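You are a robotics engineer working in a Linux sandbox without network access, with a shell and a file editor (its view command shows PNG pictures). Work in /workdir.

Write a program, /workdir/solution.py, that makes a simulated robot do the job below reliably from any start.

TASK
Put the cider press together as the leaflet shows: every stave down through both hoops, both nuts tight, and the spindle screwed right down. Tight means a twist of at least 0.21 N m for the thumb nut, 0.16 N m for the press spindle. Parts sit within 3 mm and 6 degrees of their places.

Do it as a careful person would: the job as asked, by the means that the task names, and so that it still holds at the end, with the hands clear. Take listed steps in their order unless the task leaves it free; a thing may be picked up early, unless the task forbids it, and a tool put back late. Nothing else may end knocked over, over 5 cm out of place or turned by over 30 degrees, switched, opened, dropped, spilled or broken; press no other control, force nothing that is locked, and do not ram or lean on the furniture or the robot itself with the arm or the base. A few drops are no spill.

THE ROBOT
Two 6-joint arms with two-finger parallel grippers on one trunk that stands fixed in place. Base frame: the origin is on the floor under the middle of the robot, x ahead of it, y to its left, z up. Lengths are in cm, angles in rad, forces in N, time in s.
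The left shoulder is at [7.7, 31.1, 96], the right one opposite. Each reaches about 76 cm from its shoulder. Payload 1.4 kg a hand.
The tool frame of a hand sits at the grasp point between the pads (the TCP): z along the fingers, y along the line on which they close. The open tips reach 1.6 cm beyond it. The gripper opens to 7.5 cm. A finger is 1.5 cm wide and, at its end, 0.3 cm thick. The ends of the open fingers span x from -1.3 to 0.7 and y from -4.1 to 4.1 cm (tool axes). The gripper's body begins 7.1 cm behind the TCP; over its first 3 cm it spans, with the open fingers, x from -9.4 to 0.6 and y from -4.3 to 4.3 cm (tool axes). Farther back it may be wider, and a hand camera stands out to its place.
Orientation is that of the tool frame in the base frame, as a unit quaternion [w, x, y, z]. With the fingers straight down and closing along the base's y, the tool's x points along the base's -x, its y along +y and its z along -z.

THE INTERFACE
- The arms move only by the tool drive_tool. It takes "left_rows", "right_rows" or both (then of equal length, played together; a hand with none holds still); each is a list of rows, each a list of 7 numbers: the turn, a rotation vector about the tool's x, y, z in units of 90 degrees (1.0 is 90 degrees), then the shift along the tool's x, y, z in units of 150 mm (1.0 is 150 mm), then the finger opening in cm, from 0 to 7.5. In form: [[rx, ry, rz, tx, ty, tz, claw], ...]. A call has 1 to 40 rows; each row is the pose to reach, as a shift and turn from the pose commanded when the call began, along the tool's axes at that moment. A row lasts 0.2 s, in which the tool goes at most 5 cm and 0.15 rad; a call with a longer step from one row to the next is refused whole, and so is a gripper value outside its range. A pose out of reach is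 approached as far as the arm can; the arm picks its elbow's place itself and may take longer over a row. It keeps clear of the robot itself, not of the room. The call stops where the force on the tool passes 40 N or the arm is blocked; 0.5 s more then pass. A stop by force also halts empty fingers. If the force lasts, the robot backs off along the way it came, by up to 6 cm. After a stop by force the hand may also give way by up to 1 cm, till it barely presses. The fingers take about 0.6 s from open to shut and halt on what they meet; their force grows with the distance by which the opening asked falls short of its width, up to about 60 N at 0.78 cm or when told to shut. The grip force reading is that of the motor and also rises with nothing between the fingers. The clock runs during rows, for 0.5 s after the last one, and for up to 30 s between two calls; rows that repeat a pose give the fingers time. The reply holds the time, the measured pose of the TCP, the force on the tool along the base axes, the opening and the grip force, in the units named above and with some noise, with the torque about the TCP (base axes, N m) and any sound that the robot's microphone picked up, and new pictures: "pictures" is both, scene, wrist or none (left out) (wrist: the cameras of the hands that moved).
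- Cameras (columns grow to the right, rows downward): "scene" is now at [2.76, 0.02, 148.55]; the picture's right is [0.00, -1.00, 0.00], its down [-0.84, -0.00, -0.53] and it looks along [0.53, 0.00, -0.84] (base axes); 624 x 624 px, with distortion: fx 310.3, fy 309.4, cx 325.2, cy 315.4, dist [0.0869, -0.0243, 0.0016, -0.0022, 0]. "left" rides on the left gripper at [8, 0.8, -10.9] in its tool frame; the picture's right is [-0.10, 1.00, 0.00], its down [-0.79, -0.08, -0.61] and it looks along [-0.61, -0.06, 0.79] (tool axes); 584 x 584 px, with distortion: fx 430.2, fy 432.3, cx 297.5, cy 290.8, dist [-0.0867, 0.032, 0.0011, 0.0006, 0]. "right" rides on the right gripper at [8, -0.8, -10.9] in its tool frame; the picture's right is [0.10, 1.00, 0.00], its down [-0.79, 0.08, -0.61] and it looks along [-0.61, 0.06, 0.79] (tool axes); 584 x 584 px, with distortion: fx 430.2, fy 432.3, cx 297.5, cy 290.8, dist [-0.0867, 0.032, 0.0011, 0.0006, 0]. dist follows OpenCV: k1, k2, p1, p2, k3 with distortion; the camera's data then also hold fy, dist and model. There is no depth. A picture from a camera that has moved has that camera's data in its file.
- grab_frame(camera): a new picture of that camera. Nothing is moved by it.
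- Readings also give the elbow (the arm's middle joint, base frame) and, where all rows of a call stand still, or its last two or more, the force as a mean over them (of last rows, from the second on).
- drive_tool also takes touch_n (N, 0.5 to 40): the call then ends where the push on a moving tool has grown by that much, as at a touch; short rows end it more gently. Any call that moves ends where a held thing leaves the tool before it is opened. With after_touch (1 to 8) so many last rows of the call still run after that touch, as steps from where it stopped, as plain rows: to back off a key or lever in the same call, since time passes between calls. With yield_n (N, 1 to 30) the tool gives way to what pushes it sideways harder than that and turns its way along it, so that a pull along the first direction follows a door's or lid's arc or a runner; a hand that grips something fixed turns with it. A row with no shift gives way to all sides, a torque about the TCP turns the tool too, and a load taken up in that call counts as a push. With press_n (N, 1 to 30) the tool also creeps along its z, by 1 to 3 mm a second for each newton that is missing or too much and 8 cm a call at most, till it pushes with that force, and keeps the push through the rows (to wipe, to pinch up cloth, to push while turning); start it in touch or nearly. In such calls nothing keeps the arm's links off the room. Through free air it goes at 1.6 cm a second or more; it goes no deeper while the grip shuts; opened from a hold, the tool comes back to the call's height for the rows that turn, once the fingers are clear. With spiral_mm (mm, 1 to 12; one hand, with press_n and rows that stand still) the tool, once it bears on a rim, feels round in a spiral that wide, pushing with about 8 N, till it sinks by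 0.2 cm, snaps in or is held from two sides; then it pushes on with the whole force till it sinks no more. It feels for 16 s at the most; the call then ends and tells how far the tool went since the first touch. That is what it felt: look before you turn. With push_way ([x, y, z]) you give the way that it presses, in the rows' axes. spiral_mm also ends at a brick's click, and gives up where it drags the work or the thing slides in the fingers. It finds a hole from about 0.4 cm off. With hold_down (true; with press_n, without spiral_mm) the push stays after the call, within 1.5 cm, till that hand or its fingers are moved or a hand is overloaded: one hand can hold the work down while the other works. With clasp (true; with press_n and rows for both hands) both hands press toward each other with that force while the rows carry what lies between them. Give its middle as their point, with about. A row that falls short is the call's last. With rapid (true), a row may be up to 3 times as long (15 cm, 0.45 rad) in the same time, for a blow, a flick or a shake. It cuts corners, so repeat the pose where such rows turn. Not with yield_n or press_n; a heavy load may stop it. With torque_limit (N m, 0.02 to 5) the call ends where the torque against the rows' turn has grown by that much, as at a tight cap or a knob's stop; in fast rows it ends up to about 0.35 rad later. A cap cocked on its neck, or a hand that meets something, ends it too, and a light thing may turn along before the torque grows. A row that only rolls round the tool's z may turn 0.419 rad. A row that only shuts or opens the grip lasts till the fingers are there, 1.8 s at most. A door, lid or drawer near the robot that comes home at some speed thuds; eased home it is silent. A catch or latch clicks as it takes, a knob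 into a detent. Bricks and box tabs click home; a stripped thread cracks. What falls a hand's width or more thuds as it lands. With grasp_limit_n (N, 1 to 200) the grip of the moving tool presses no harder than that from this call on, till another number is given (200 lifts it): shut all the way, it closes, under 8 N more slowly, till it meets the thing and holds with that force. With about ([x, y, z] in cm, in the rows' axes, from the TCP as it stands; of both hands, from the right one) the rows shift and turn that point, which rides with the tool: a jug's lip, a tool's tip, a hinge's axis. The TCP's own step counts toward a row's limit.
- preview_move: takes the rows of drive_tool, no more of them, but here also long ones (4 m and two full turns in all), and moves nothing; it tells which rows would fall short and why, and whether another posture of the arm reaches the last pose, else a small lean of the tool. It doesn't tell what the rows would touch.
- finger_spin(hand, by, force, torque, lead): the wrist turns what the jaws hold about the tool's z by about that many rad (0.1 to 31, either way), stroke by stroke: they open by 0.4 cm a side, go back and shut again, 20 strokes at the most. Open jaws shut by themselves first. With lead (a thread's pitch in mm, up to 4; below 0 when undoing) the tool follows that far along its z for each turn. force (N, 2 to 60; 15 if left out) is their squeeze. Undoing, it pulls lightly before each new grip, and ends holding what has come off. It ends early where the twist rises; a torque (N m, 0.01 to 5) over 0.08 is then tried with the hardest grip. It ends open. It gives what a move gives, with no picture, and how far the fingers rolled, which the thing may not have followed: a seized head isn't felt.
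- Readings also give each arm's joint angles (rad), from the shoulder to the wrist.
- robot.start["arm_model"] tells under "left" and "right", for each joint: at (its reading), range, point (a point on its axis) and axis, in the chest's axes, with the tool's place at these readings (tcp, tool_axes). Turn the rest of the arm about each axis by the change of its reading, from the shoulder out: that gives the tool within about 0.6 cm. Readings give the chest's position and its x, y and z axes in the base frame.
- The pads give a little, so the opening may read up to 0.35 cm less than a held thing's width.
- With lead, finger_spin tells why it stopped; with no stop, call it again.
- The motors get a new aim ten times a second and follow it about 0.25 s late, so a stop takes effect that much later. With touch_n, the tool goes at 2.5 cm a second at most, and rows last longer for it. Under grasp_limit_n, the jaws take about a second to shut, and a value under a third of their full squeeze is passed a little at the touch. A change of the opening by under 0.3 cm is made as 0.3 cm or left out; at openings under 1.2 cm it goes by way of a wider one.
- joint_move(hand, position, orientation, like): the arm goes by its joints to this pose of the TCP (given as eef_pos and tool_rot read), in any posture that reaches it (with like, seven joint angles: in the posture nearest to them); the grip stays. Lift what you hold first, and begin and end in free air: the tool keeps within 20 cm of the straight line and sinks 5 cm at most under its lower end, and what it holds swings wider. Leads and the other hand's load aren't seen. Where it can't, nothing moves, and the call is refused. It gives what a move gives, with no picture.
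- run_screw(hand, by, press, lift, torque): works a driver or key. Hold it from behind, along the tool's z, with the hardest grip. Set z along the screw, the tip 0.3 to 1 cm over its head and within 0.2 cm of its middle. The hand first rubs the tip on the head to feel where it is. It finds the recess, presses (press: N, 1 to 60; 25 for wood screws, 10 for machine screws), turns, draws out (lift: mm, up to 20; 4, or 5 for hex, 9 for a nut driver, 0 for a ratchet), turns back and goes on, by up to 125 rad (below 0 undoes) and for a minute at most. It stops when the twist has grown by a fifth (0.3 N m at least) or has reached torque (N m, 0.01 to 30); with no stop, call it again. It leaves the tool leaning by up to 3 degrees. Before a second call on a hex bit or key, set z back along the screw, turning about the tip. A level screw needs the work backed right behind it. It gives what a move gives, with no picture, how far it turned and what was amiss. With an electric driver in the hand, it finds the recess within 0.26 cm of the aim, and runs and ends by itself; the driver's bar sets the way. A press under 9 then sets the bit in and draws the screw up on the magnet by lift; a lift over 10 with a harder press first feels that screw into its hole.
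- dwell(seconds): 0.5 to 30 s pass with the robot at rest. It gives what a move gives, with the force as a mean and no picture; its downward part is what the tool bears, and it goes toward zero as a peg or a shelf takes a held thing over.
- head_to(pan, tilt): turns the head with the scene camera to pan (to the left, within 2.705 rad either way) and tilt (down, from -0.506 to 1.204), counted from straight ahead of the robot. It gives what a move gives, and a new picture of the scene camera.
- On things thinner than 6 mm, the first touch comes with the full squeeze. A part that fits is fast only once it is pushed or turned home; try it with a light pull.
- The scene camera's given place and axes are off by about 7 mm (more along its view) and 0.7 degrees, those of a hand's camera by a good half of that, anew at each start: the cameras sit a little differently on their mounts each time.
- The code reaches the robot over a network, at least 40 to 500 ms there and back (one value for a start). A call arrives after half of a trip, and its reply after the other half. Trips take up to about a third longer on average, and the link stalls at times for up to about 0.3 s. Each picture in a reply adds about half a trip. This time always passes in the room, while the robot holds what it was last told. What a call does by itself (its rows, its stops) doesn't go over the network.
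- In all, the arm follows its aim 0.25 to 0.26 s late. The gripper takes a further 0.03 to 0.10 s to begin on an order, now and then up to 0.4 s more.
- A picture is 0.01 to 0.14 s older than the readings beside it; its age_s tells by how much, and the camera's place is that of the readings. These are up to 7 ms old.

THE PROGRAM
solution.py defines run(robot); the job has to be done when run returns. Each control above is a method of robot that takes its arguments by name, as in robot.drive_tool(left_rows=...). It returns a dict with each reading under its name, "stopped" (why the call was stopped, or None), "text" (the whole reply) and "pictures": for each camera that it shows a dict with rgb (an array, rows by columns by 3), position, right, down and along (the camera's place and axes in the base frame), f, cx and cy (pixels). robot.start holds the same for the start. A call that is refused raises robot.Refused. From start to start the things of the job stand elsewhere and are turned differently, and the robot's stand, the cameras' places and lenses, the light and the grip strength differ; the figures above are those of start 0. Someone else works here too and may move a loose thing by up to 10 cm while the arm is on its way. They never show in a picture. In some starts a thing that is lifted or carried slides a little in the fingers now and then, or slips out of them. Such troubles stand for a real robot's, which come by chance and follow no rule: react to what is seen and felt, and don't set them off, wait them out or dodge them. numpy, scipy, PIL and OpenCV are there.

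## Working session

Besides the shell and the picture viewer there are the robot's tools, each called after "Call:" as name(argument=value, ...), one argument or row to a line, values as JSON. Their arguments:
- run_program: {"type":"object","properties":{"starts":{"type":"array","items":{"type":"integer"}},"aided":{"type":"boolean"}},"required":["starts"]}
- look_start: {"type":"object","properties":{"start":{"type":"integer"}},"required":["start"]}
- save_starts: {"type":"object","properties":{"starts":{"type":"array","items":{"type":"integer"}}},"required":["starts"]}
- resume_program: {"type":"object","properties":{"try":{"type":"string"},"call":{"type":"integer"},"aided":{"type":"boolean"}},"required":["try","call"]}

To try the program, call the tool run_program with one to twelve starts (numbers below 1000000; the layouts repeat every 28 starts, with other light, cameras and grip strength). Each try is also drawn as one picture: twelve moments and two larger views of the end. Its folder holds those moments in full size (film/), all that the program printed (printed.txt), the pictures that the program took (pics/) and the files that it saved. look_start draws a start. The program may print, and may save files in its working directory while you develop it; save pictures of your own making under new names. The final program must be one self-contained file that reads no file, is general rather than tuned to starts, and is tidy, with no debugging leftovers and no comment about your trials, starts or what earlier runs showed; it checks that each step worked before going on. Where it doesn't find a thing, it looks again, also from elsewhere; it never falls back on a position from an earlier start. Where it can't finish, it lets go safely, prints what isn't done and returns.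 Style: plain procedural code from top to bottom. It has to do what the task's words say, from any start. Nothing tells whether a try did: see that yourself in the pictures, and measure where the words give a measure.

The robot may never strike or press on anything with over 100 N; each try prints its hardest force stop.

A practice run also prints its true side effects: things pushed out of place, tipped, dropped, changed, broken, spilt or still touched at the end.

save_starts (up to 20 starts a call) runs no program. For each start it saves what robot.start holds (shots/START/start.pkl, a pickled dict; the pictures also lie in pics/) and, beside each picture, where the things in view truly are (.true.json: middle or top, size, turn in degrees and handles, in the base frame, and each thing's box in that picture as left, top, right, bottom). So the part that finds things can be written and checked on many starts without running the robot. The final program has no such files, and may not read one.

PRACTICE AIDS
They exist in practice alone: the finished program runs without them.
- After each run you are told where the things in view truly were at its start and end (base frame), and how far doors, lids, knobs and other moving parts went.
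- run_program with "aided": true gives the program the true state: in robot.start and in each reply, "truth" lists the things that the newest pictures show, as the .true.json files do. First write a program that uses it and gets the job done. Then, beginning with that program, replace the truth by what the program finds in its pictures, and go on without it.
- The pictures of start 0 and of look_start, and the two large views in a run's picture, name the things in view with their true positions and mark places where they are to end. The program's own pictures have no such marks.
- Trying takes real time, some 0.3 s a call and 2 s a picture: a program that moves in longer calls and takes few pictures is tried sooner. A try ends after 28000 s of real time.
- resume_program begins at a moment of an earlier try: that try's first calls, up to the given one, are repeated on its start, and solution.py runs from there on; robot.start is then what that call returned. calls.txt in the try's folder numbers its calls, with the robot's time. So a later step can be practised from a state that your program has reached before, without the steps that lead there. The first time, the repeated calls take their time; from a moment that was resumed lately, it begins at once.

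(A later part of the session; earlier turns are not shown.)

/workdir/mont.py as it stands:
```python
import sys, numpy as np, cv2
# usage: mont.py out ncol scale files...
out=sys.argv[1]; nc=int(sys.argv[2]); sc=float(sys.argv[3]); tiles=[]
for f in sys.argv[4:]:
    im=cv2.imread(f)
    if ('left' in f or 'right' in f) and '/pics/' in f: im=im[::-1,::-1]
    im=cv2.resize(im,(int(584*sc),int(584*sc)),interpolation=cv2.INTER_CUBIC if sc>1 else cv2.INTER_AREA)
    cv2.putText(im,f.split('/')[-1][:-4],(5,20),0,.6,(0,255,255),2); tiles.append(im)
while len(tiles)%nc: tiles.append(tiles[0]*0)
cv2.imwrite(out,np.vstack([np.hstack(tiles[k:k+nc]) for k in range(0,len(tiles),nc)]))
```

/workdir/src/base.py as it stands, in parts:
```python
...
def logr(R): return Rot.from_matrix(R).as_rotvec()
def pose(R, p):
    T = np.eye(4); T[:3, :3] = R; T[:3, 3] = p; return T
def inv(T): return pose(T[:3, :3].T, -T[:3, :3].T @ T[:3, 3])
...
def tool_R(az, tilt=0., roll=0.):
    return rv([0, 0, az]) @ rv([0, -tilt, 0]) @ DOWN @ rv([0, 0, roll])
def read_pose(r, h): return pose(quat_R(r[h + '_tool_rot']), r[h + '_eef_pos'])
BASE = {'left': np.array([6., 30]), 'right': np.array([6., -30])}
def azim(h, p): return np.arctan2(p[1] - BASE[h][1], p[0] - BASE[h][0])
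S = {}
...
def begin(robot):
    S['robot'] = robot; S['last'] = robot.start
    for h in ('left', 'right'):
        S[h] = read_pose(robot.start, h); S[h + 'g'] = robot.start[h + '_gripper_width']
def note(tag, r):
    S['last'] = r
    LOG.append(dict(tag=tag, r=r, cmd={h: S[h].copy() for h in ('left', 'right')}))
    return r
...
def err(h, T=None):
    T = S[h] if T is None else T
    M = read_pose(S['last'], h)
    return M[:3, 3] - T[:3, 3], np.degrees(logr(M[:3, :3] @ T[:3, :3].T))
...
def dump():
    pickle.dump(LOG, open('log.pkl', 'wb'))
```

View /workdir/v/a.png

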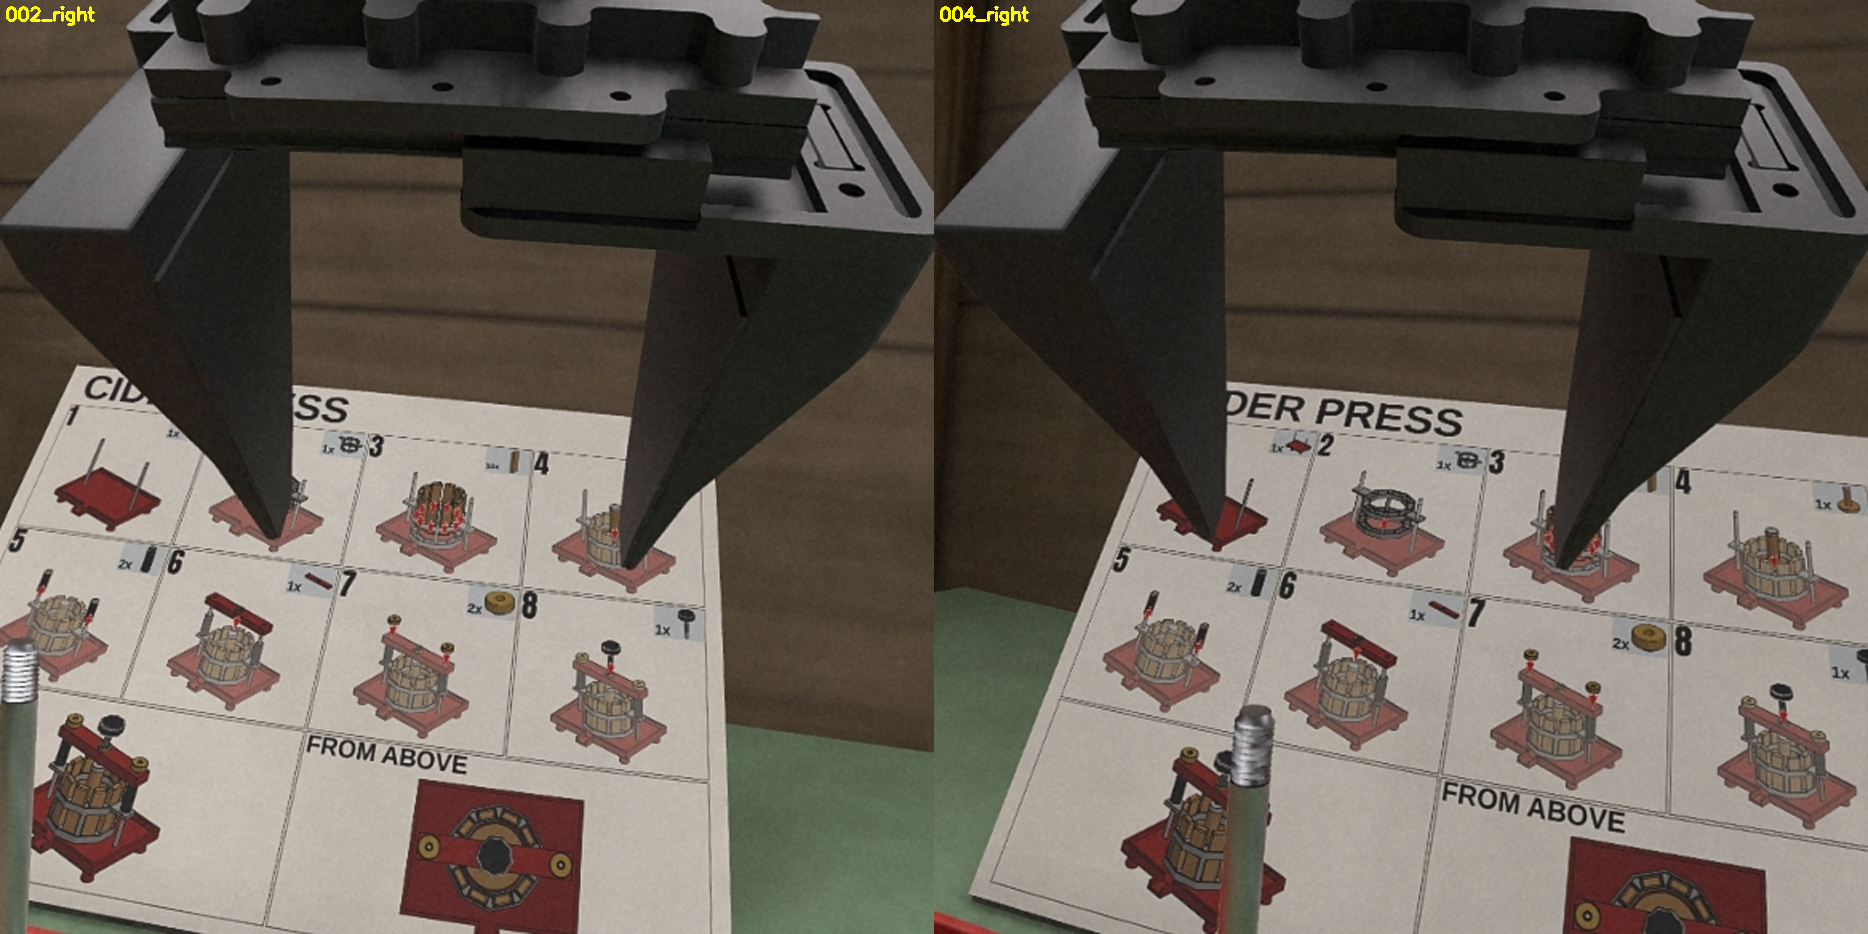

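View /workdir/v/b.png

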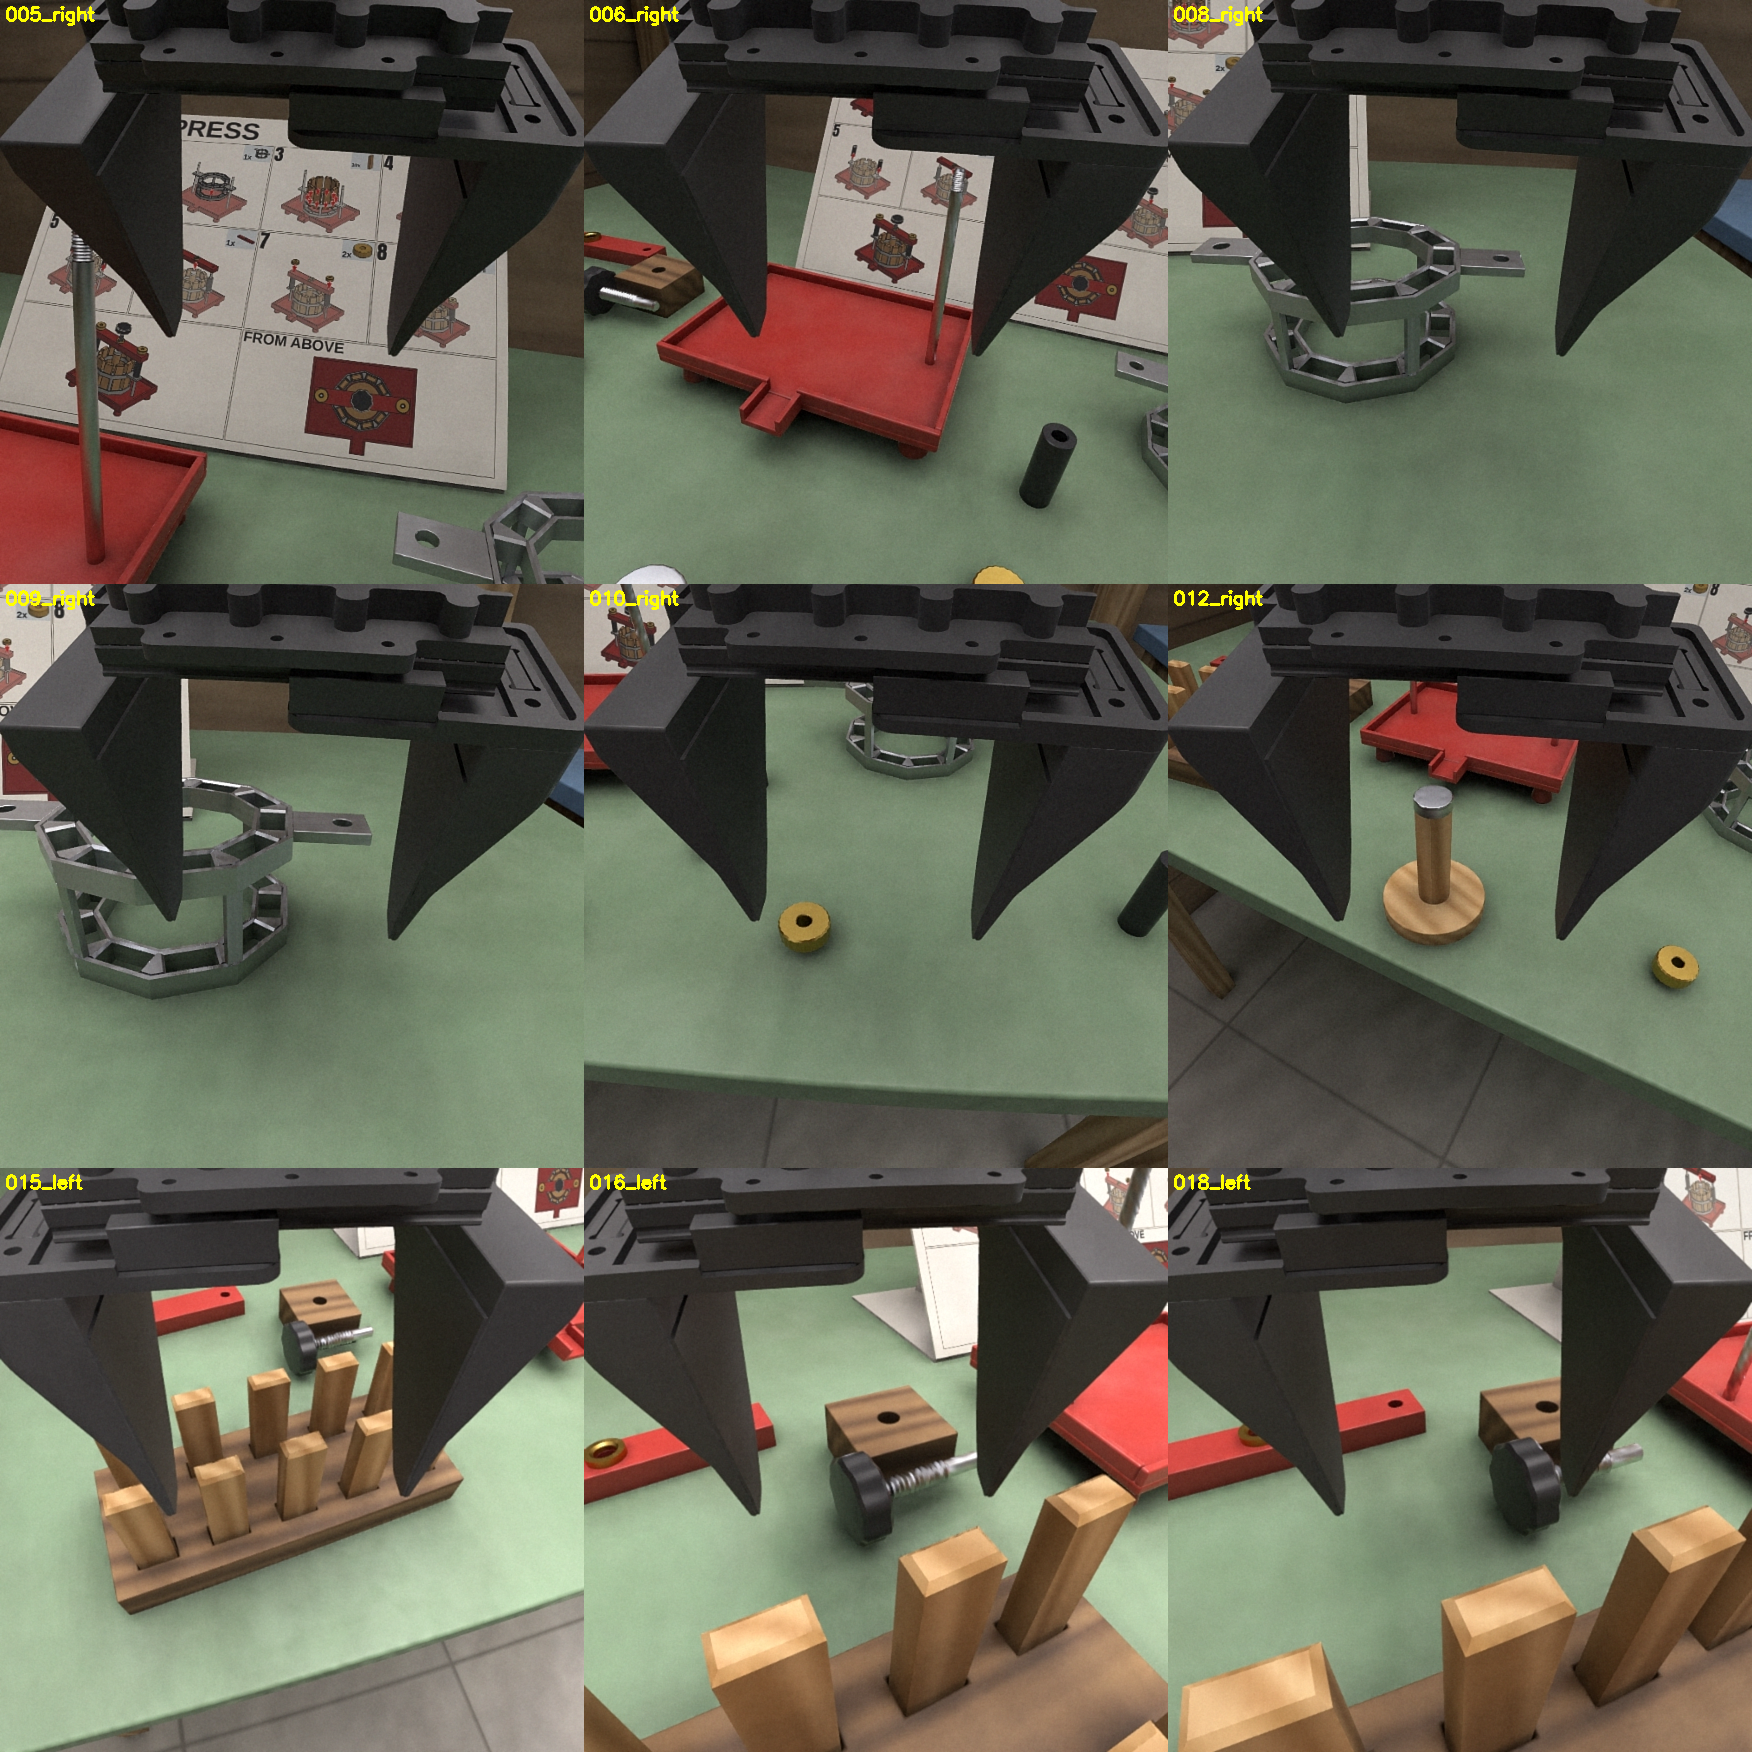

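```bash
cd /workdir
cat > t1.py <<'E'
import pickle, numpy as np
np.set_printoptions(precision=3, suppress=True, linewidth=170)
for i in [0,1,4,11,19]:
    s=pickle.load(open(f'shots/{i}/start.pkl','rb'))
    print(i,s['chest position'],s['head pan, tilt'],s['pictures']['scene']['position'],[ (c,p['f'],p['cx'],p['cy'],p['dist']) for c,p in s['pictures'].items()])
    for h in ['left','right']:
        m=s['arm_model'][h]; P=np.array(m['point']); A=np.array(m['axis']); q=m['at']; R=np.array(m['tool_axes']).T; t=np.array(m['tcp'])
        u=P[1]-P[0]; u[2]=0; r0=np.linalg.norm(u); u/=r0
        a=P[3]-P[1]; b=P[4]-P[3]
        W=P[5]+A[5]*np.dot(P[6]-P[5],A[5]); c=W-P[4]
        ang=lambda v: np.arctan2(v@u,v[2])
        print(h,P[0],r0,np.arctan2(u[1],u[0])-A[0][2]*q[0],np.linalg.norm(a),ang(a)-q[1],np.linalg.norm(b),ang(b)-q[1]-q[3],np.linalg.norm(c),(ang(c)-q[1]-q[3]-q[4])%(2*np.pi),R.T@(t-W))
        p=s['pictures'][h]; Rc=np.array([p['right'],p['down'],p['along']]).T
        print('   cam',R.T@(p['position']-t-[0,0,96]),(R.T@Rc).T.ravel())
E
python3 t1.py
```

```text
0 [0.0, -0.0, 96.0] [0.003, 1.007] [  2.76   0.02 148.55] [('scene', 310.3, 325.2, 315.4, array([ 0.087, -0.024,  0.002, -0.002,  0.   ])), ('right', 430.2, 297.5, 290.8, array([-0.087,  0.032,  0.001,  0.001,  0.   ])), ('left', 430.2, 297.5, 290.8, array([-0.087,  0.032,  0.001,  0.001,  0.   ]))]
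left [ 6.   30.   -4.09] 1.9969226324522438 0.0006914915433958724 26.400115530050243 0.00025555633094942465 25.216472790618436 -0.24019680234222873 7.40644778804759 0.00023527431578429514 [ 4.398  0.003 16.621]
   cam [  7.962   0.817 -11.006] [-0.097  0.995  0.002 -0.786 -0.076 -0.613 -0.61  -0.061  0.79 ]
right [  6.   -30.    -4.09] 1.9971980372511875 0.0020025201663738113 26.39632171345091 8.447158565373647e-05 25.225354308710905 -0.24035591736712925 7.405852262518965 6.283129371778597 [ 4.403  0.001 16.631]
   cam [  7.968  -0.815 -11.004] [ 0.098  0.995  0.002 -0.786  0.078 -0.613 -0.61   0.059  0.79 ]
1 [-0.01, 0.01, 96.01] [-0.014, 0.897] [  3.48  -0.11 149.4 ] [('scene', 292.9, 325.2, 315.4, array([ 0.087, -0.024,  0.002, -0.002,  0.   ])), ('right', 430.2, 297.5, 290.8, array([-0.087,  0.032,  0.001,  0.001,  0.   ])), ('left', 430.2, 297.5, 290.8, array([-0.087,  0.032,  0.001,  0.001,  0.   ]))]
left [ 6.   30.   -4.09] 1.9999999999999991 -0.0008788912067158039 26.3999412878135 2.9653361915224496e-05 25.227673297393086 -0.24000810412675921 7.392634760103759 0.0002298740057791182 [ 4.401  0.    16.638]
   cam [  7.967   0.863 -11.034] [-0.096  0.995 -0.001 -0.787 -0.077 -0.613 -0.61  -0.059  0.79 ]
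right [  6.   -30.    -4.09] 1.9962464777677134 -0.00013228836186152115 26.405580849509825 6.321242547197015e-05 25.226038135228453 -0.23994606684318054 7.404671540904669 0.00012778327194418182 [ 4.401  0.002 16.628]
   cam [  7.928  -0.758 -11.012] [ 0.099  0.995 -0.    -0.786  0.078 -0.613 -0.61   0.061  0.79 ]
4 [0.01, -0.01, 96.0] [0.002, 1.026] [  2.63   0.02 148.4 ] [('scene', 290.8, 325.2, 315.4, array([ 0.087, -0.024,  0.002, -0.002,  0.   ])), ('right', 430.2, 297.5, 290.8, array([-0.087,  0.032,  0.001,  0.001,  0.   ])), ('left', 430.2, 297.5, 290.8, array([-0.087,  0.032,  0.001,  0.001,  0.   ]))]
left [ 6.   30.   -4.09] 1.9990497742677644 -0.001672277957134205 26.39621942627391 -0.00012135680254071746 25.225277005416608 -0.24066761163807904 7.399741603180448 6.283082046559314 [ 4.405 -0.002 16.636]
   cam [  8.051   0.838 -11.006] [-0.098  0.995  0.001 -0.786 -0.077 -0.613 -0.61  -0.061  0.79 ]
right [  6.   -30.    -4.09] 1.999699977496624 0.00019625190984096097 26.39554886718592 9.834096777905366e-05 25.222224326970057 -0.24049512112538096 7.4062362070638414 6.282990756796671 [ 4.398  0.002 16.627]
   cam [  7.971  -0.734 -10.985] [ 0.097  0.995  0.002 -0.787  0.078 -0.613 -0.61   0.058  0.79 ]
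11 [-0.0, -0.0, 95.99] [-0.702, 0.864] [  1.72  -5.35 149.67] [('scene', 253.3, 325.2, 315.4, array([ 0.087, -0.024,  0.002, -0.002,  0.   ])), ('right', 430.2, 297.5, 290.8, array([-0.087,  0.032,  0.001,  0.001,  0.   ])), ('left', 430.2, 297.5, 290.8, array([-0.087,  0.032,  0.001,  0.001,  0.   ]))]
left [ 6.   30.   -4.09] 2.004120754844877 0.0008448608480981501 26.39588225462449 6.648304172357511e-05 25.216583828901165 -0.24011423291046552 7.39423784942628 0.00034239772173627614 [ 4.394  0.002 16.629]
   cam [  7.975   0.776 -10.985] [-0.097  0.995 -0.002 -0.787 -0.078 -0.613 -0.61  -0.058  0.79 ]
right [  6.   -30.    -4.09] 1.999699977496623 0.0032974212952627813 26.402471475223678 -9.975392053662713e-05 25.229326189971864 -0.24003960072371866 7.405846693526747 0.00014780704456263116 [ 4.401 -0.001 16.625]
   cam [  7.983  -0.838 -10.978] [ 0.098  0.995 -0.001 -0.787  0.077 -0.613 -0.61   0.061  0.79 ]
19 [0.02, 0.01, 95.99] [-0.01, 1.021] [  2.66  -0.08 148.44] [('scene', 266.1, 325.2, 315.4, array([ 0.087, -0.024,  0.002, -0.002,  0.   ])), ('right', 430.2, 297.5, 290.8, array([-0.087,  0.032,  0.001,  0.001,  0.   ])), ('left', 430.2, 297.5, 290.8, array([-0.087,  0.032,  0.001,  0.001,  0.   ]))]
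left [ 6.   30.   -4.09] 1.9990497742677646 -0.0002904762675957073 26.39869125543916 1.6623249000702334e-05 25.22293797320209 -0.2403701377710019 7.405540986895124 6.282855613483107 [ 4.396 -0.001 16.626]
   cam [  7.939   0.828 -11.015] [-0.098  0.995 -0.001 -0.786 -0.078 -0.614 -0.611 -0.06   0.789]
right [  6.   -30.    -4.09] 1.9962464777677134 0.0007377116381385163 26.398458288316764 4.0376593658519866e-05 25.226212557575902 -0.24035556402956937 7.400004281099694 6.2827179283063606 [ 4.405  0.004 16.633]
   cam [  7.953  -0.792 -11.001] [ 0.097  0.995 -0.    -0.786  0.076 -0.614 -0.611  0.06   0.789]
```

```bash
cd /workdir; cat >> src/base.py <<'E'

LIM = np.array([[-2.58, 2.58], [-1.535, 2.059], [.035, 3.054], [-1.535, 1.535], [-1.535, 1.535], [-2.059, 2.059]])
def Rx(a): c, s = np.cos(a), np.sin(a); return np.array([[1, 0, 0], [0, c, -s], [0, s, c]])
def Ry(a): c, s = np.cos(a), np.sin(a); return np.array([[c, 0, s], [0, 1, 0], [-s, 0, c]])
def Rz(a): c, s = np.cos(a), np.sin(a); return np.array([[c, -s, 0], [s, c, 0], [0, 0, 1]])
def joints(r, h):
    q = r[h + '_joint angles']; s = 1 if h == 'right' else -1
    return np.array([s * q[0], q[1], q[3], q[4], s * (q[5] - np.pi / 2), s * q[6]])
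def fk(h, q):
    a = np.array([q[1], q[1] + q[2] - .2402, q[1] + q[2] + q[3]]); L = np.array([26.4, 25.224, 7.4])
    r = 2 + L @ np.sin(a)
    R = Rz(q[0]) @ Ry(a[2]) @ Rx(q[4]) @ Rz(q[5])
    W = np.array([BASE[h][0] + r * np.cos(q[0]), BASE[h][1] + r * np.sin(q[0]), 96 + L @ np.cos(a)])
    return pose(R, W + R @ [4.4, 0, 16.63])
def ik(h, T):
    R = T[:3, :3]; W = T[:3, 3] - R @ [4.4, 0, 16.63]
    az = azim(h, W); M = Rz(-az) @ R
    a5 = -np.arcsin(np.clip(M[1, 2], -1, 1)); pitch = np.arctan2(M[0, 2], M[2, 2]) % (2 * np.pi)
    roll = np.arctan2(M[1, 0], M[1, 1])
    r = np.hypot(*(W[:2] - BASE[h])) - 2 - 7.4 * np.sin(pitch); z = W[2] - 96 - 7.4 * np.cos(pitch)
    c = (r * r + z * z - 26.4 ** 2 - 25.224 ** 2) / (2 * 26.4 * 25.224)
    if abs(c) > 1: return None
    e = np.arccos(c); q2 = np.arctan2(r, z) - np.arctan2(25.224 * np.sin(e), 26.4 + 25.224 * c)
    return np.array([az, q2, e + .2402, pitch - q2 - e - .2402, a5, roll])
def margin(h, T):
    q = ik(h, T)
    if q is None: return -1
    return min((q - LIM[:, 0]).min(), (LIM[:, 1] - q).min(), q[2] - .2402)
E
cat > t2.py <<'E'
exec(open('src/base.py').read())
L=pickle.load(open('runs/004_start0/log.pkl','rb'))
for e in L:
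    h=e['tag'].split()[1]; r=e['r']; T=read_pose(r,h); q=joints(r,h)
    print(fk(h,q)[:3,3]-T[:3,3], ik(h,T)-q, q)
print('max radial reach for tilt (cols) and z (rows), margin .08')
for roll in [0,1.57]:
  for z in [75,78,83,86,90,93,96,99,102]:
    o=[]
    for tl in [-10,0,10,20,30,40,50,60,70,90]:
        ok=[d for d in np.arange(15,80,.5) if margin('right',pose(tool_R(0,np.radians(tl),roll),[6+d,-30,z]))>.08]
        o.append('%4.0f-%4.1f'%(ok[0],ok[-1]) if ok else '    -    ')
    print(z,' '.join(o))
E
python3 t2.py
```

```text
[ 0.   -0.06 -0.02] [ 0. -0.  0. -0. -0.  0.] [-0.18  0.23  1.37  1.53  0.   -0.19]
[ 0.01 -0.06  0.06] [ 0.  0. -0.  0.  0. -0.] [ 0.09  0.93  0.72  0.69 -0.02 -0.03]
[ 0.   -0.08  0.  ] [ 0.  0. -0. -0. -0. -0.] [ 0.21  1.13  0.33  0.87 -0.01 -0.02]
[0.02 0.07 0.03] [-0.    0.   -0.01  0.    0.   -0.  ] [ 0.13  1.2   0.35  0.98 -0.02 -0.03]
[ 0.02 -0.05  0.01] [ 0.  0. -0.  0.  0.  0.] [ 0.29  0.77  1.06  1.   -0.   -0.03]
[ 0.02 -0.02  0.09] [ 0.  0.  0. -0.  0.  0.] [-0.21  1.03  0.86  0.94 -0.01 -0.04]
[ 0.01 -0.03  0.02] [ 0.   -0.    0.01 -0.    0.    0.  ] [-0.21  1.32  0.37  1.14 -0.01 -0.04]
[ 0.    0.01 -0.04] [-0. -0.  0. -0. -0.  0.] [-0.11  0.58  1.63  0.92  0.   -0.05]
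[ 0.01 -0.01  0.02] [ 0. -0.  0. -0.  0. -0.] [ 0.34  0.3   1.81  1.02  0.   -0.02]
[-0.05 -0.01  0.  ] [ 0.  0. -0. -0.  0.  0.] [-0.63 -0.02  2.08  1.08  0.   -0.15]
[-0.01  0.01  0.02] [-0.  0. -0.  0. -0.  0.] [-0.13  0.57  1.39  1.17  0.    0.03]
[-0.03  0.03 -0.04] [-0.    0.   -0.01  0.01 -0.   -0.  ] [-0.21  1.2   0.51  1.13  0.    0.02]
[-0.    0.01  0.02] [-0.    0.01 -0.01  0.01 -0.   -0.  ] [-0.15  1.31  0.32  1.2   0.    0.02]
max radial reach for tilt (cols) and z (rows), margin .08
75   15-44.5   15-49.0   15-53.0   16-57.5   21-61.5   25-65.5   28-69.0   34-71.5   44-73.5   60-74.5
78   15-44.0   15-48.5   15-53.0   15-57.0   20-61.5   24-65.5   28-69.0   31-72.0   41-74.0   60-75.5
83   15-42.5   15-47.5   15-52.0   15-56.0   15-60.5   21-64.5   26-68.5   31-72.0   34-74.5   57-76.5
86   15-40.5   15-46.5   15-51.0   15-55.5   15-60.0   15-64.0   24-68.0   30-71.5   34-74.5   54-77.0
90   15-37.5   15-44.0   15-49.5   15-54.0   15-58.5   15-63.0   15-67.5   24-71.0   32-74.0   50-77.5
93   15-34.0   15-42.0   15-48.0   15-53.0   15-57.5   15-62.0   15-66.5   18-70.5   28-73.5   44-77.5
96   15-29.0   15-38.5   15-46.0   15-51.5   15-56.0   15-61.0   15-65.5   16-69.5   20-73.0   36-77.0
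99     -       15-33.5   15-43.0   15-49.5   15-54.5   15-59.5   15-64.0   15-68.5   19-72.0   34-77.0
102     -         -       15-38.5   15-47.0   15-52.5   15-57.5   15-62.5   15-67.0   17-71.0   24-76.5
75   15-48.5   15-53.0   16-57.5   20-61.5   24-65.0   27-68.5   30-71.5   40-73.0   48-74.0   15-72.5
78   15-48.0   15-53.0   15-57.0   19-61.0   24-65.0   28-68.5   30-71.5   36-73.5   46-75.0   15-74.0
83   15-46.0   15-52.0   15-56.0   15-60.5   20-64.5   26-68.5   30-71.5   33-74.0   41-75.5   15-75.5
86   15-44.5   15-50.5   15-55.5   15-60.0   15-64.0   23-68.0   29-71.5   33-74.0   36-75.5   15-76.0
90   15-41.0   15-48.5   15-54.0   15-58.5   15-63.0   15-67.0   15-70.5   31-73.5   34-75.5   15-77.0
93   15-37.5   15-46.0   15-52.5   15-57.5   15-62.0   15-66.0   15-70.0   15-73.0   15-75.5   15-77.0
96   15-31.5   15-42.5   15-50.5   15-56.0   15-61.0   15-65.0   15-69.0   15-72.5   16-75.0   46-77.0
99     -       16-37.5   15-48.0   15-54.5   15-59.5   15-64.0   15-68.0   15-71.5   16-74.5   36-77.0
102     -         -       16-44.0   15-52.5   15-57.5   15-62.5   15-67.0   15-70.5   16-73.5   34-77.0
```

```bash
cd /workdir; cat >> src/base.py <<'E'
def rows_call(h, Ts, grip=None, **kw):
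    C = S[h]; g = S[h + 'g'] if grip is None else grip; rows = []
    for T in Ts:
        D = inv(C) @ T
        rows.append([*map(float, logr(D[:3, :3]) / (np.pi / 2)), *map(float, D[:3, 3] / 15), float(g)])
    r = S['robot'].drive_tool(**{h + '_rows': rows}, **kw)
    S[h + 'g'] = g
    S[h] = read_pose(r, h) if r['stopped'] else Ts[-1].copy()
    for k in r:
        if 'out of reach' in k: print(k, r[k])
    return note('rows ' + h, r)
def jmove(h, T, grip=None, hold=1, **kw):
    q0, q1 = ik(h, S[h]), ik(h, T)
    assert margin(h, T) > 0, (h, T, q1)
    n = 1
    while True:
        Ts = [fk(h, q0 + (q1 - q0) * k / n) for k in range(n + 1)]
        if all(np.linalg.norm(a[:3, 3] - b[:3, 3]) < 4 and np.linalg.norm(logr(a[:3, :3].T @ b[:3, :3])) < .14 for a, b in zip(Ts, Ts[1:])): break
        n += 1
    Ts = Ts[1:] + [T] * hold
    while len(Ts) > 40:
        rows_call(h, Ts[:20], grip); Ts = Ts[20:]
    return rows_call(h, Ts, grip, **kw)
def shift(T, d): return pose(T[:3, :3], T[:3, 3] + d)
E
cat > src/e2.py <<'E'
def run(robot):
    begin(robot)
    t0=time.time(); print('wall',time.time())
    h='right'
    T=pose(tool_R(.3,.5),[52,-20,100])
    def show(tag,r): 
        e=err(h); print(tag,e[0]*10,e[1],np.array(r[h+'_wrist_force']),r[h+'_ft_torque'],(joints(r,h)-ik(h,S[h]))*1000,r['time_s'])
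    show('go',jmove(h,T))
    show('dwell',note('dwell',robot.dwell(seconds=2)))
    for ax in range(3):
        for d in [.1,.2,.3,.5,1,.9,.8,.7,.5,0]:
            v=np.zeros(3); v[ax]=d
            show('ax%d %.1f'%(ax,d),rows_call(h,[shift(T,v)]))
    rng=np.random.default_rng(0)
    for k in range(6):
        v=rng.normal(size=3)
        show('away',rows_call(h,[shift(T,v)]))
        show('back',rows_call(h,[T]))
    print('wall',time.time(),time.time()-t0)
    dump()
E
cat src/base.py src/e2.py > solution.py
```

```text
(no output)
```

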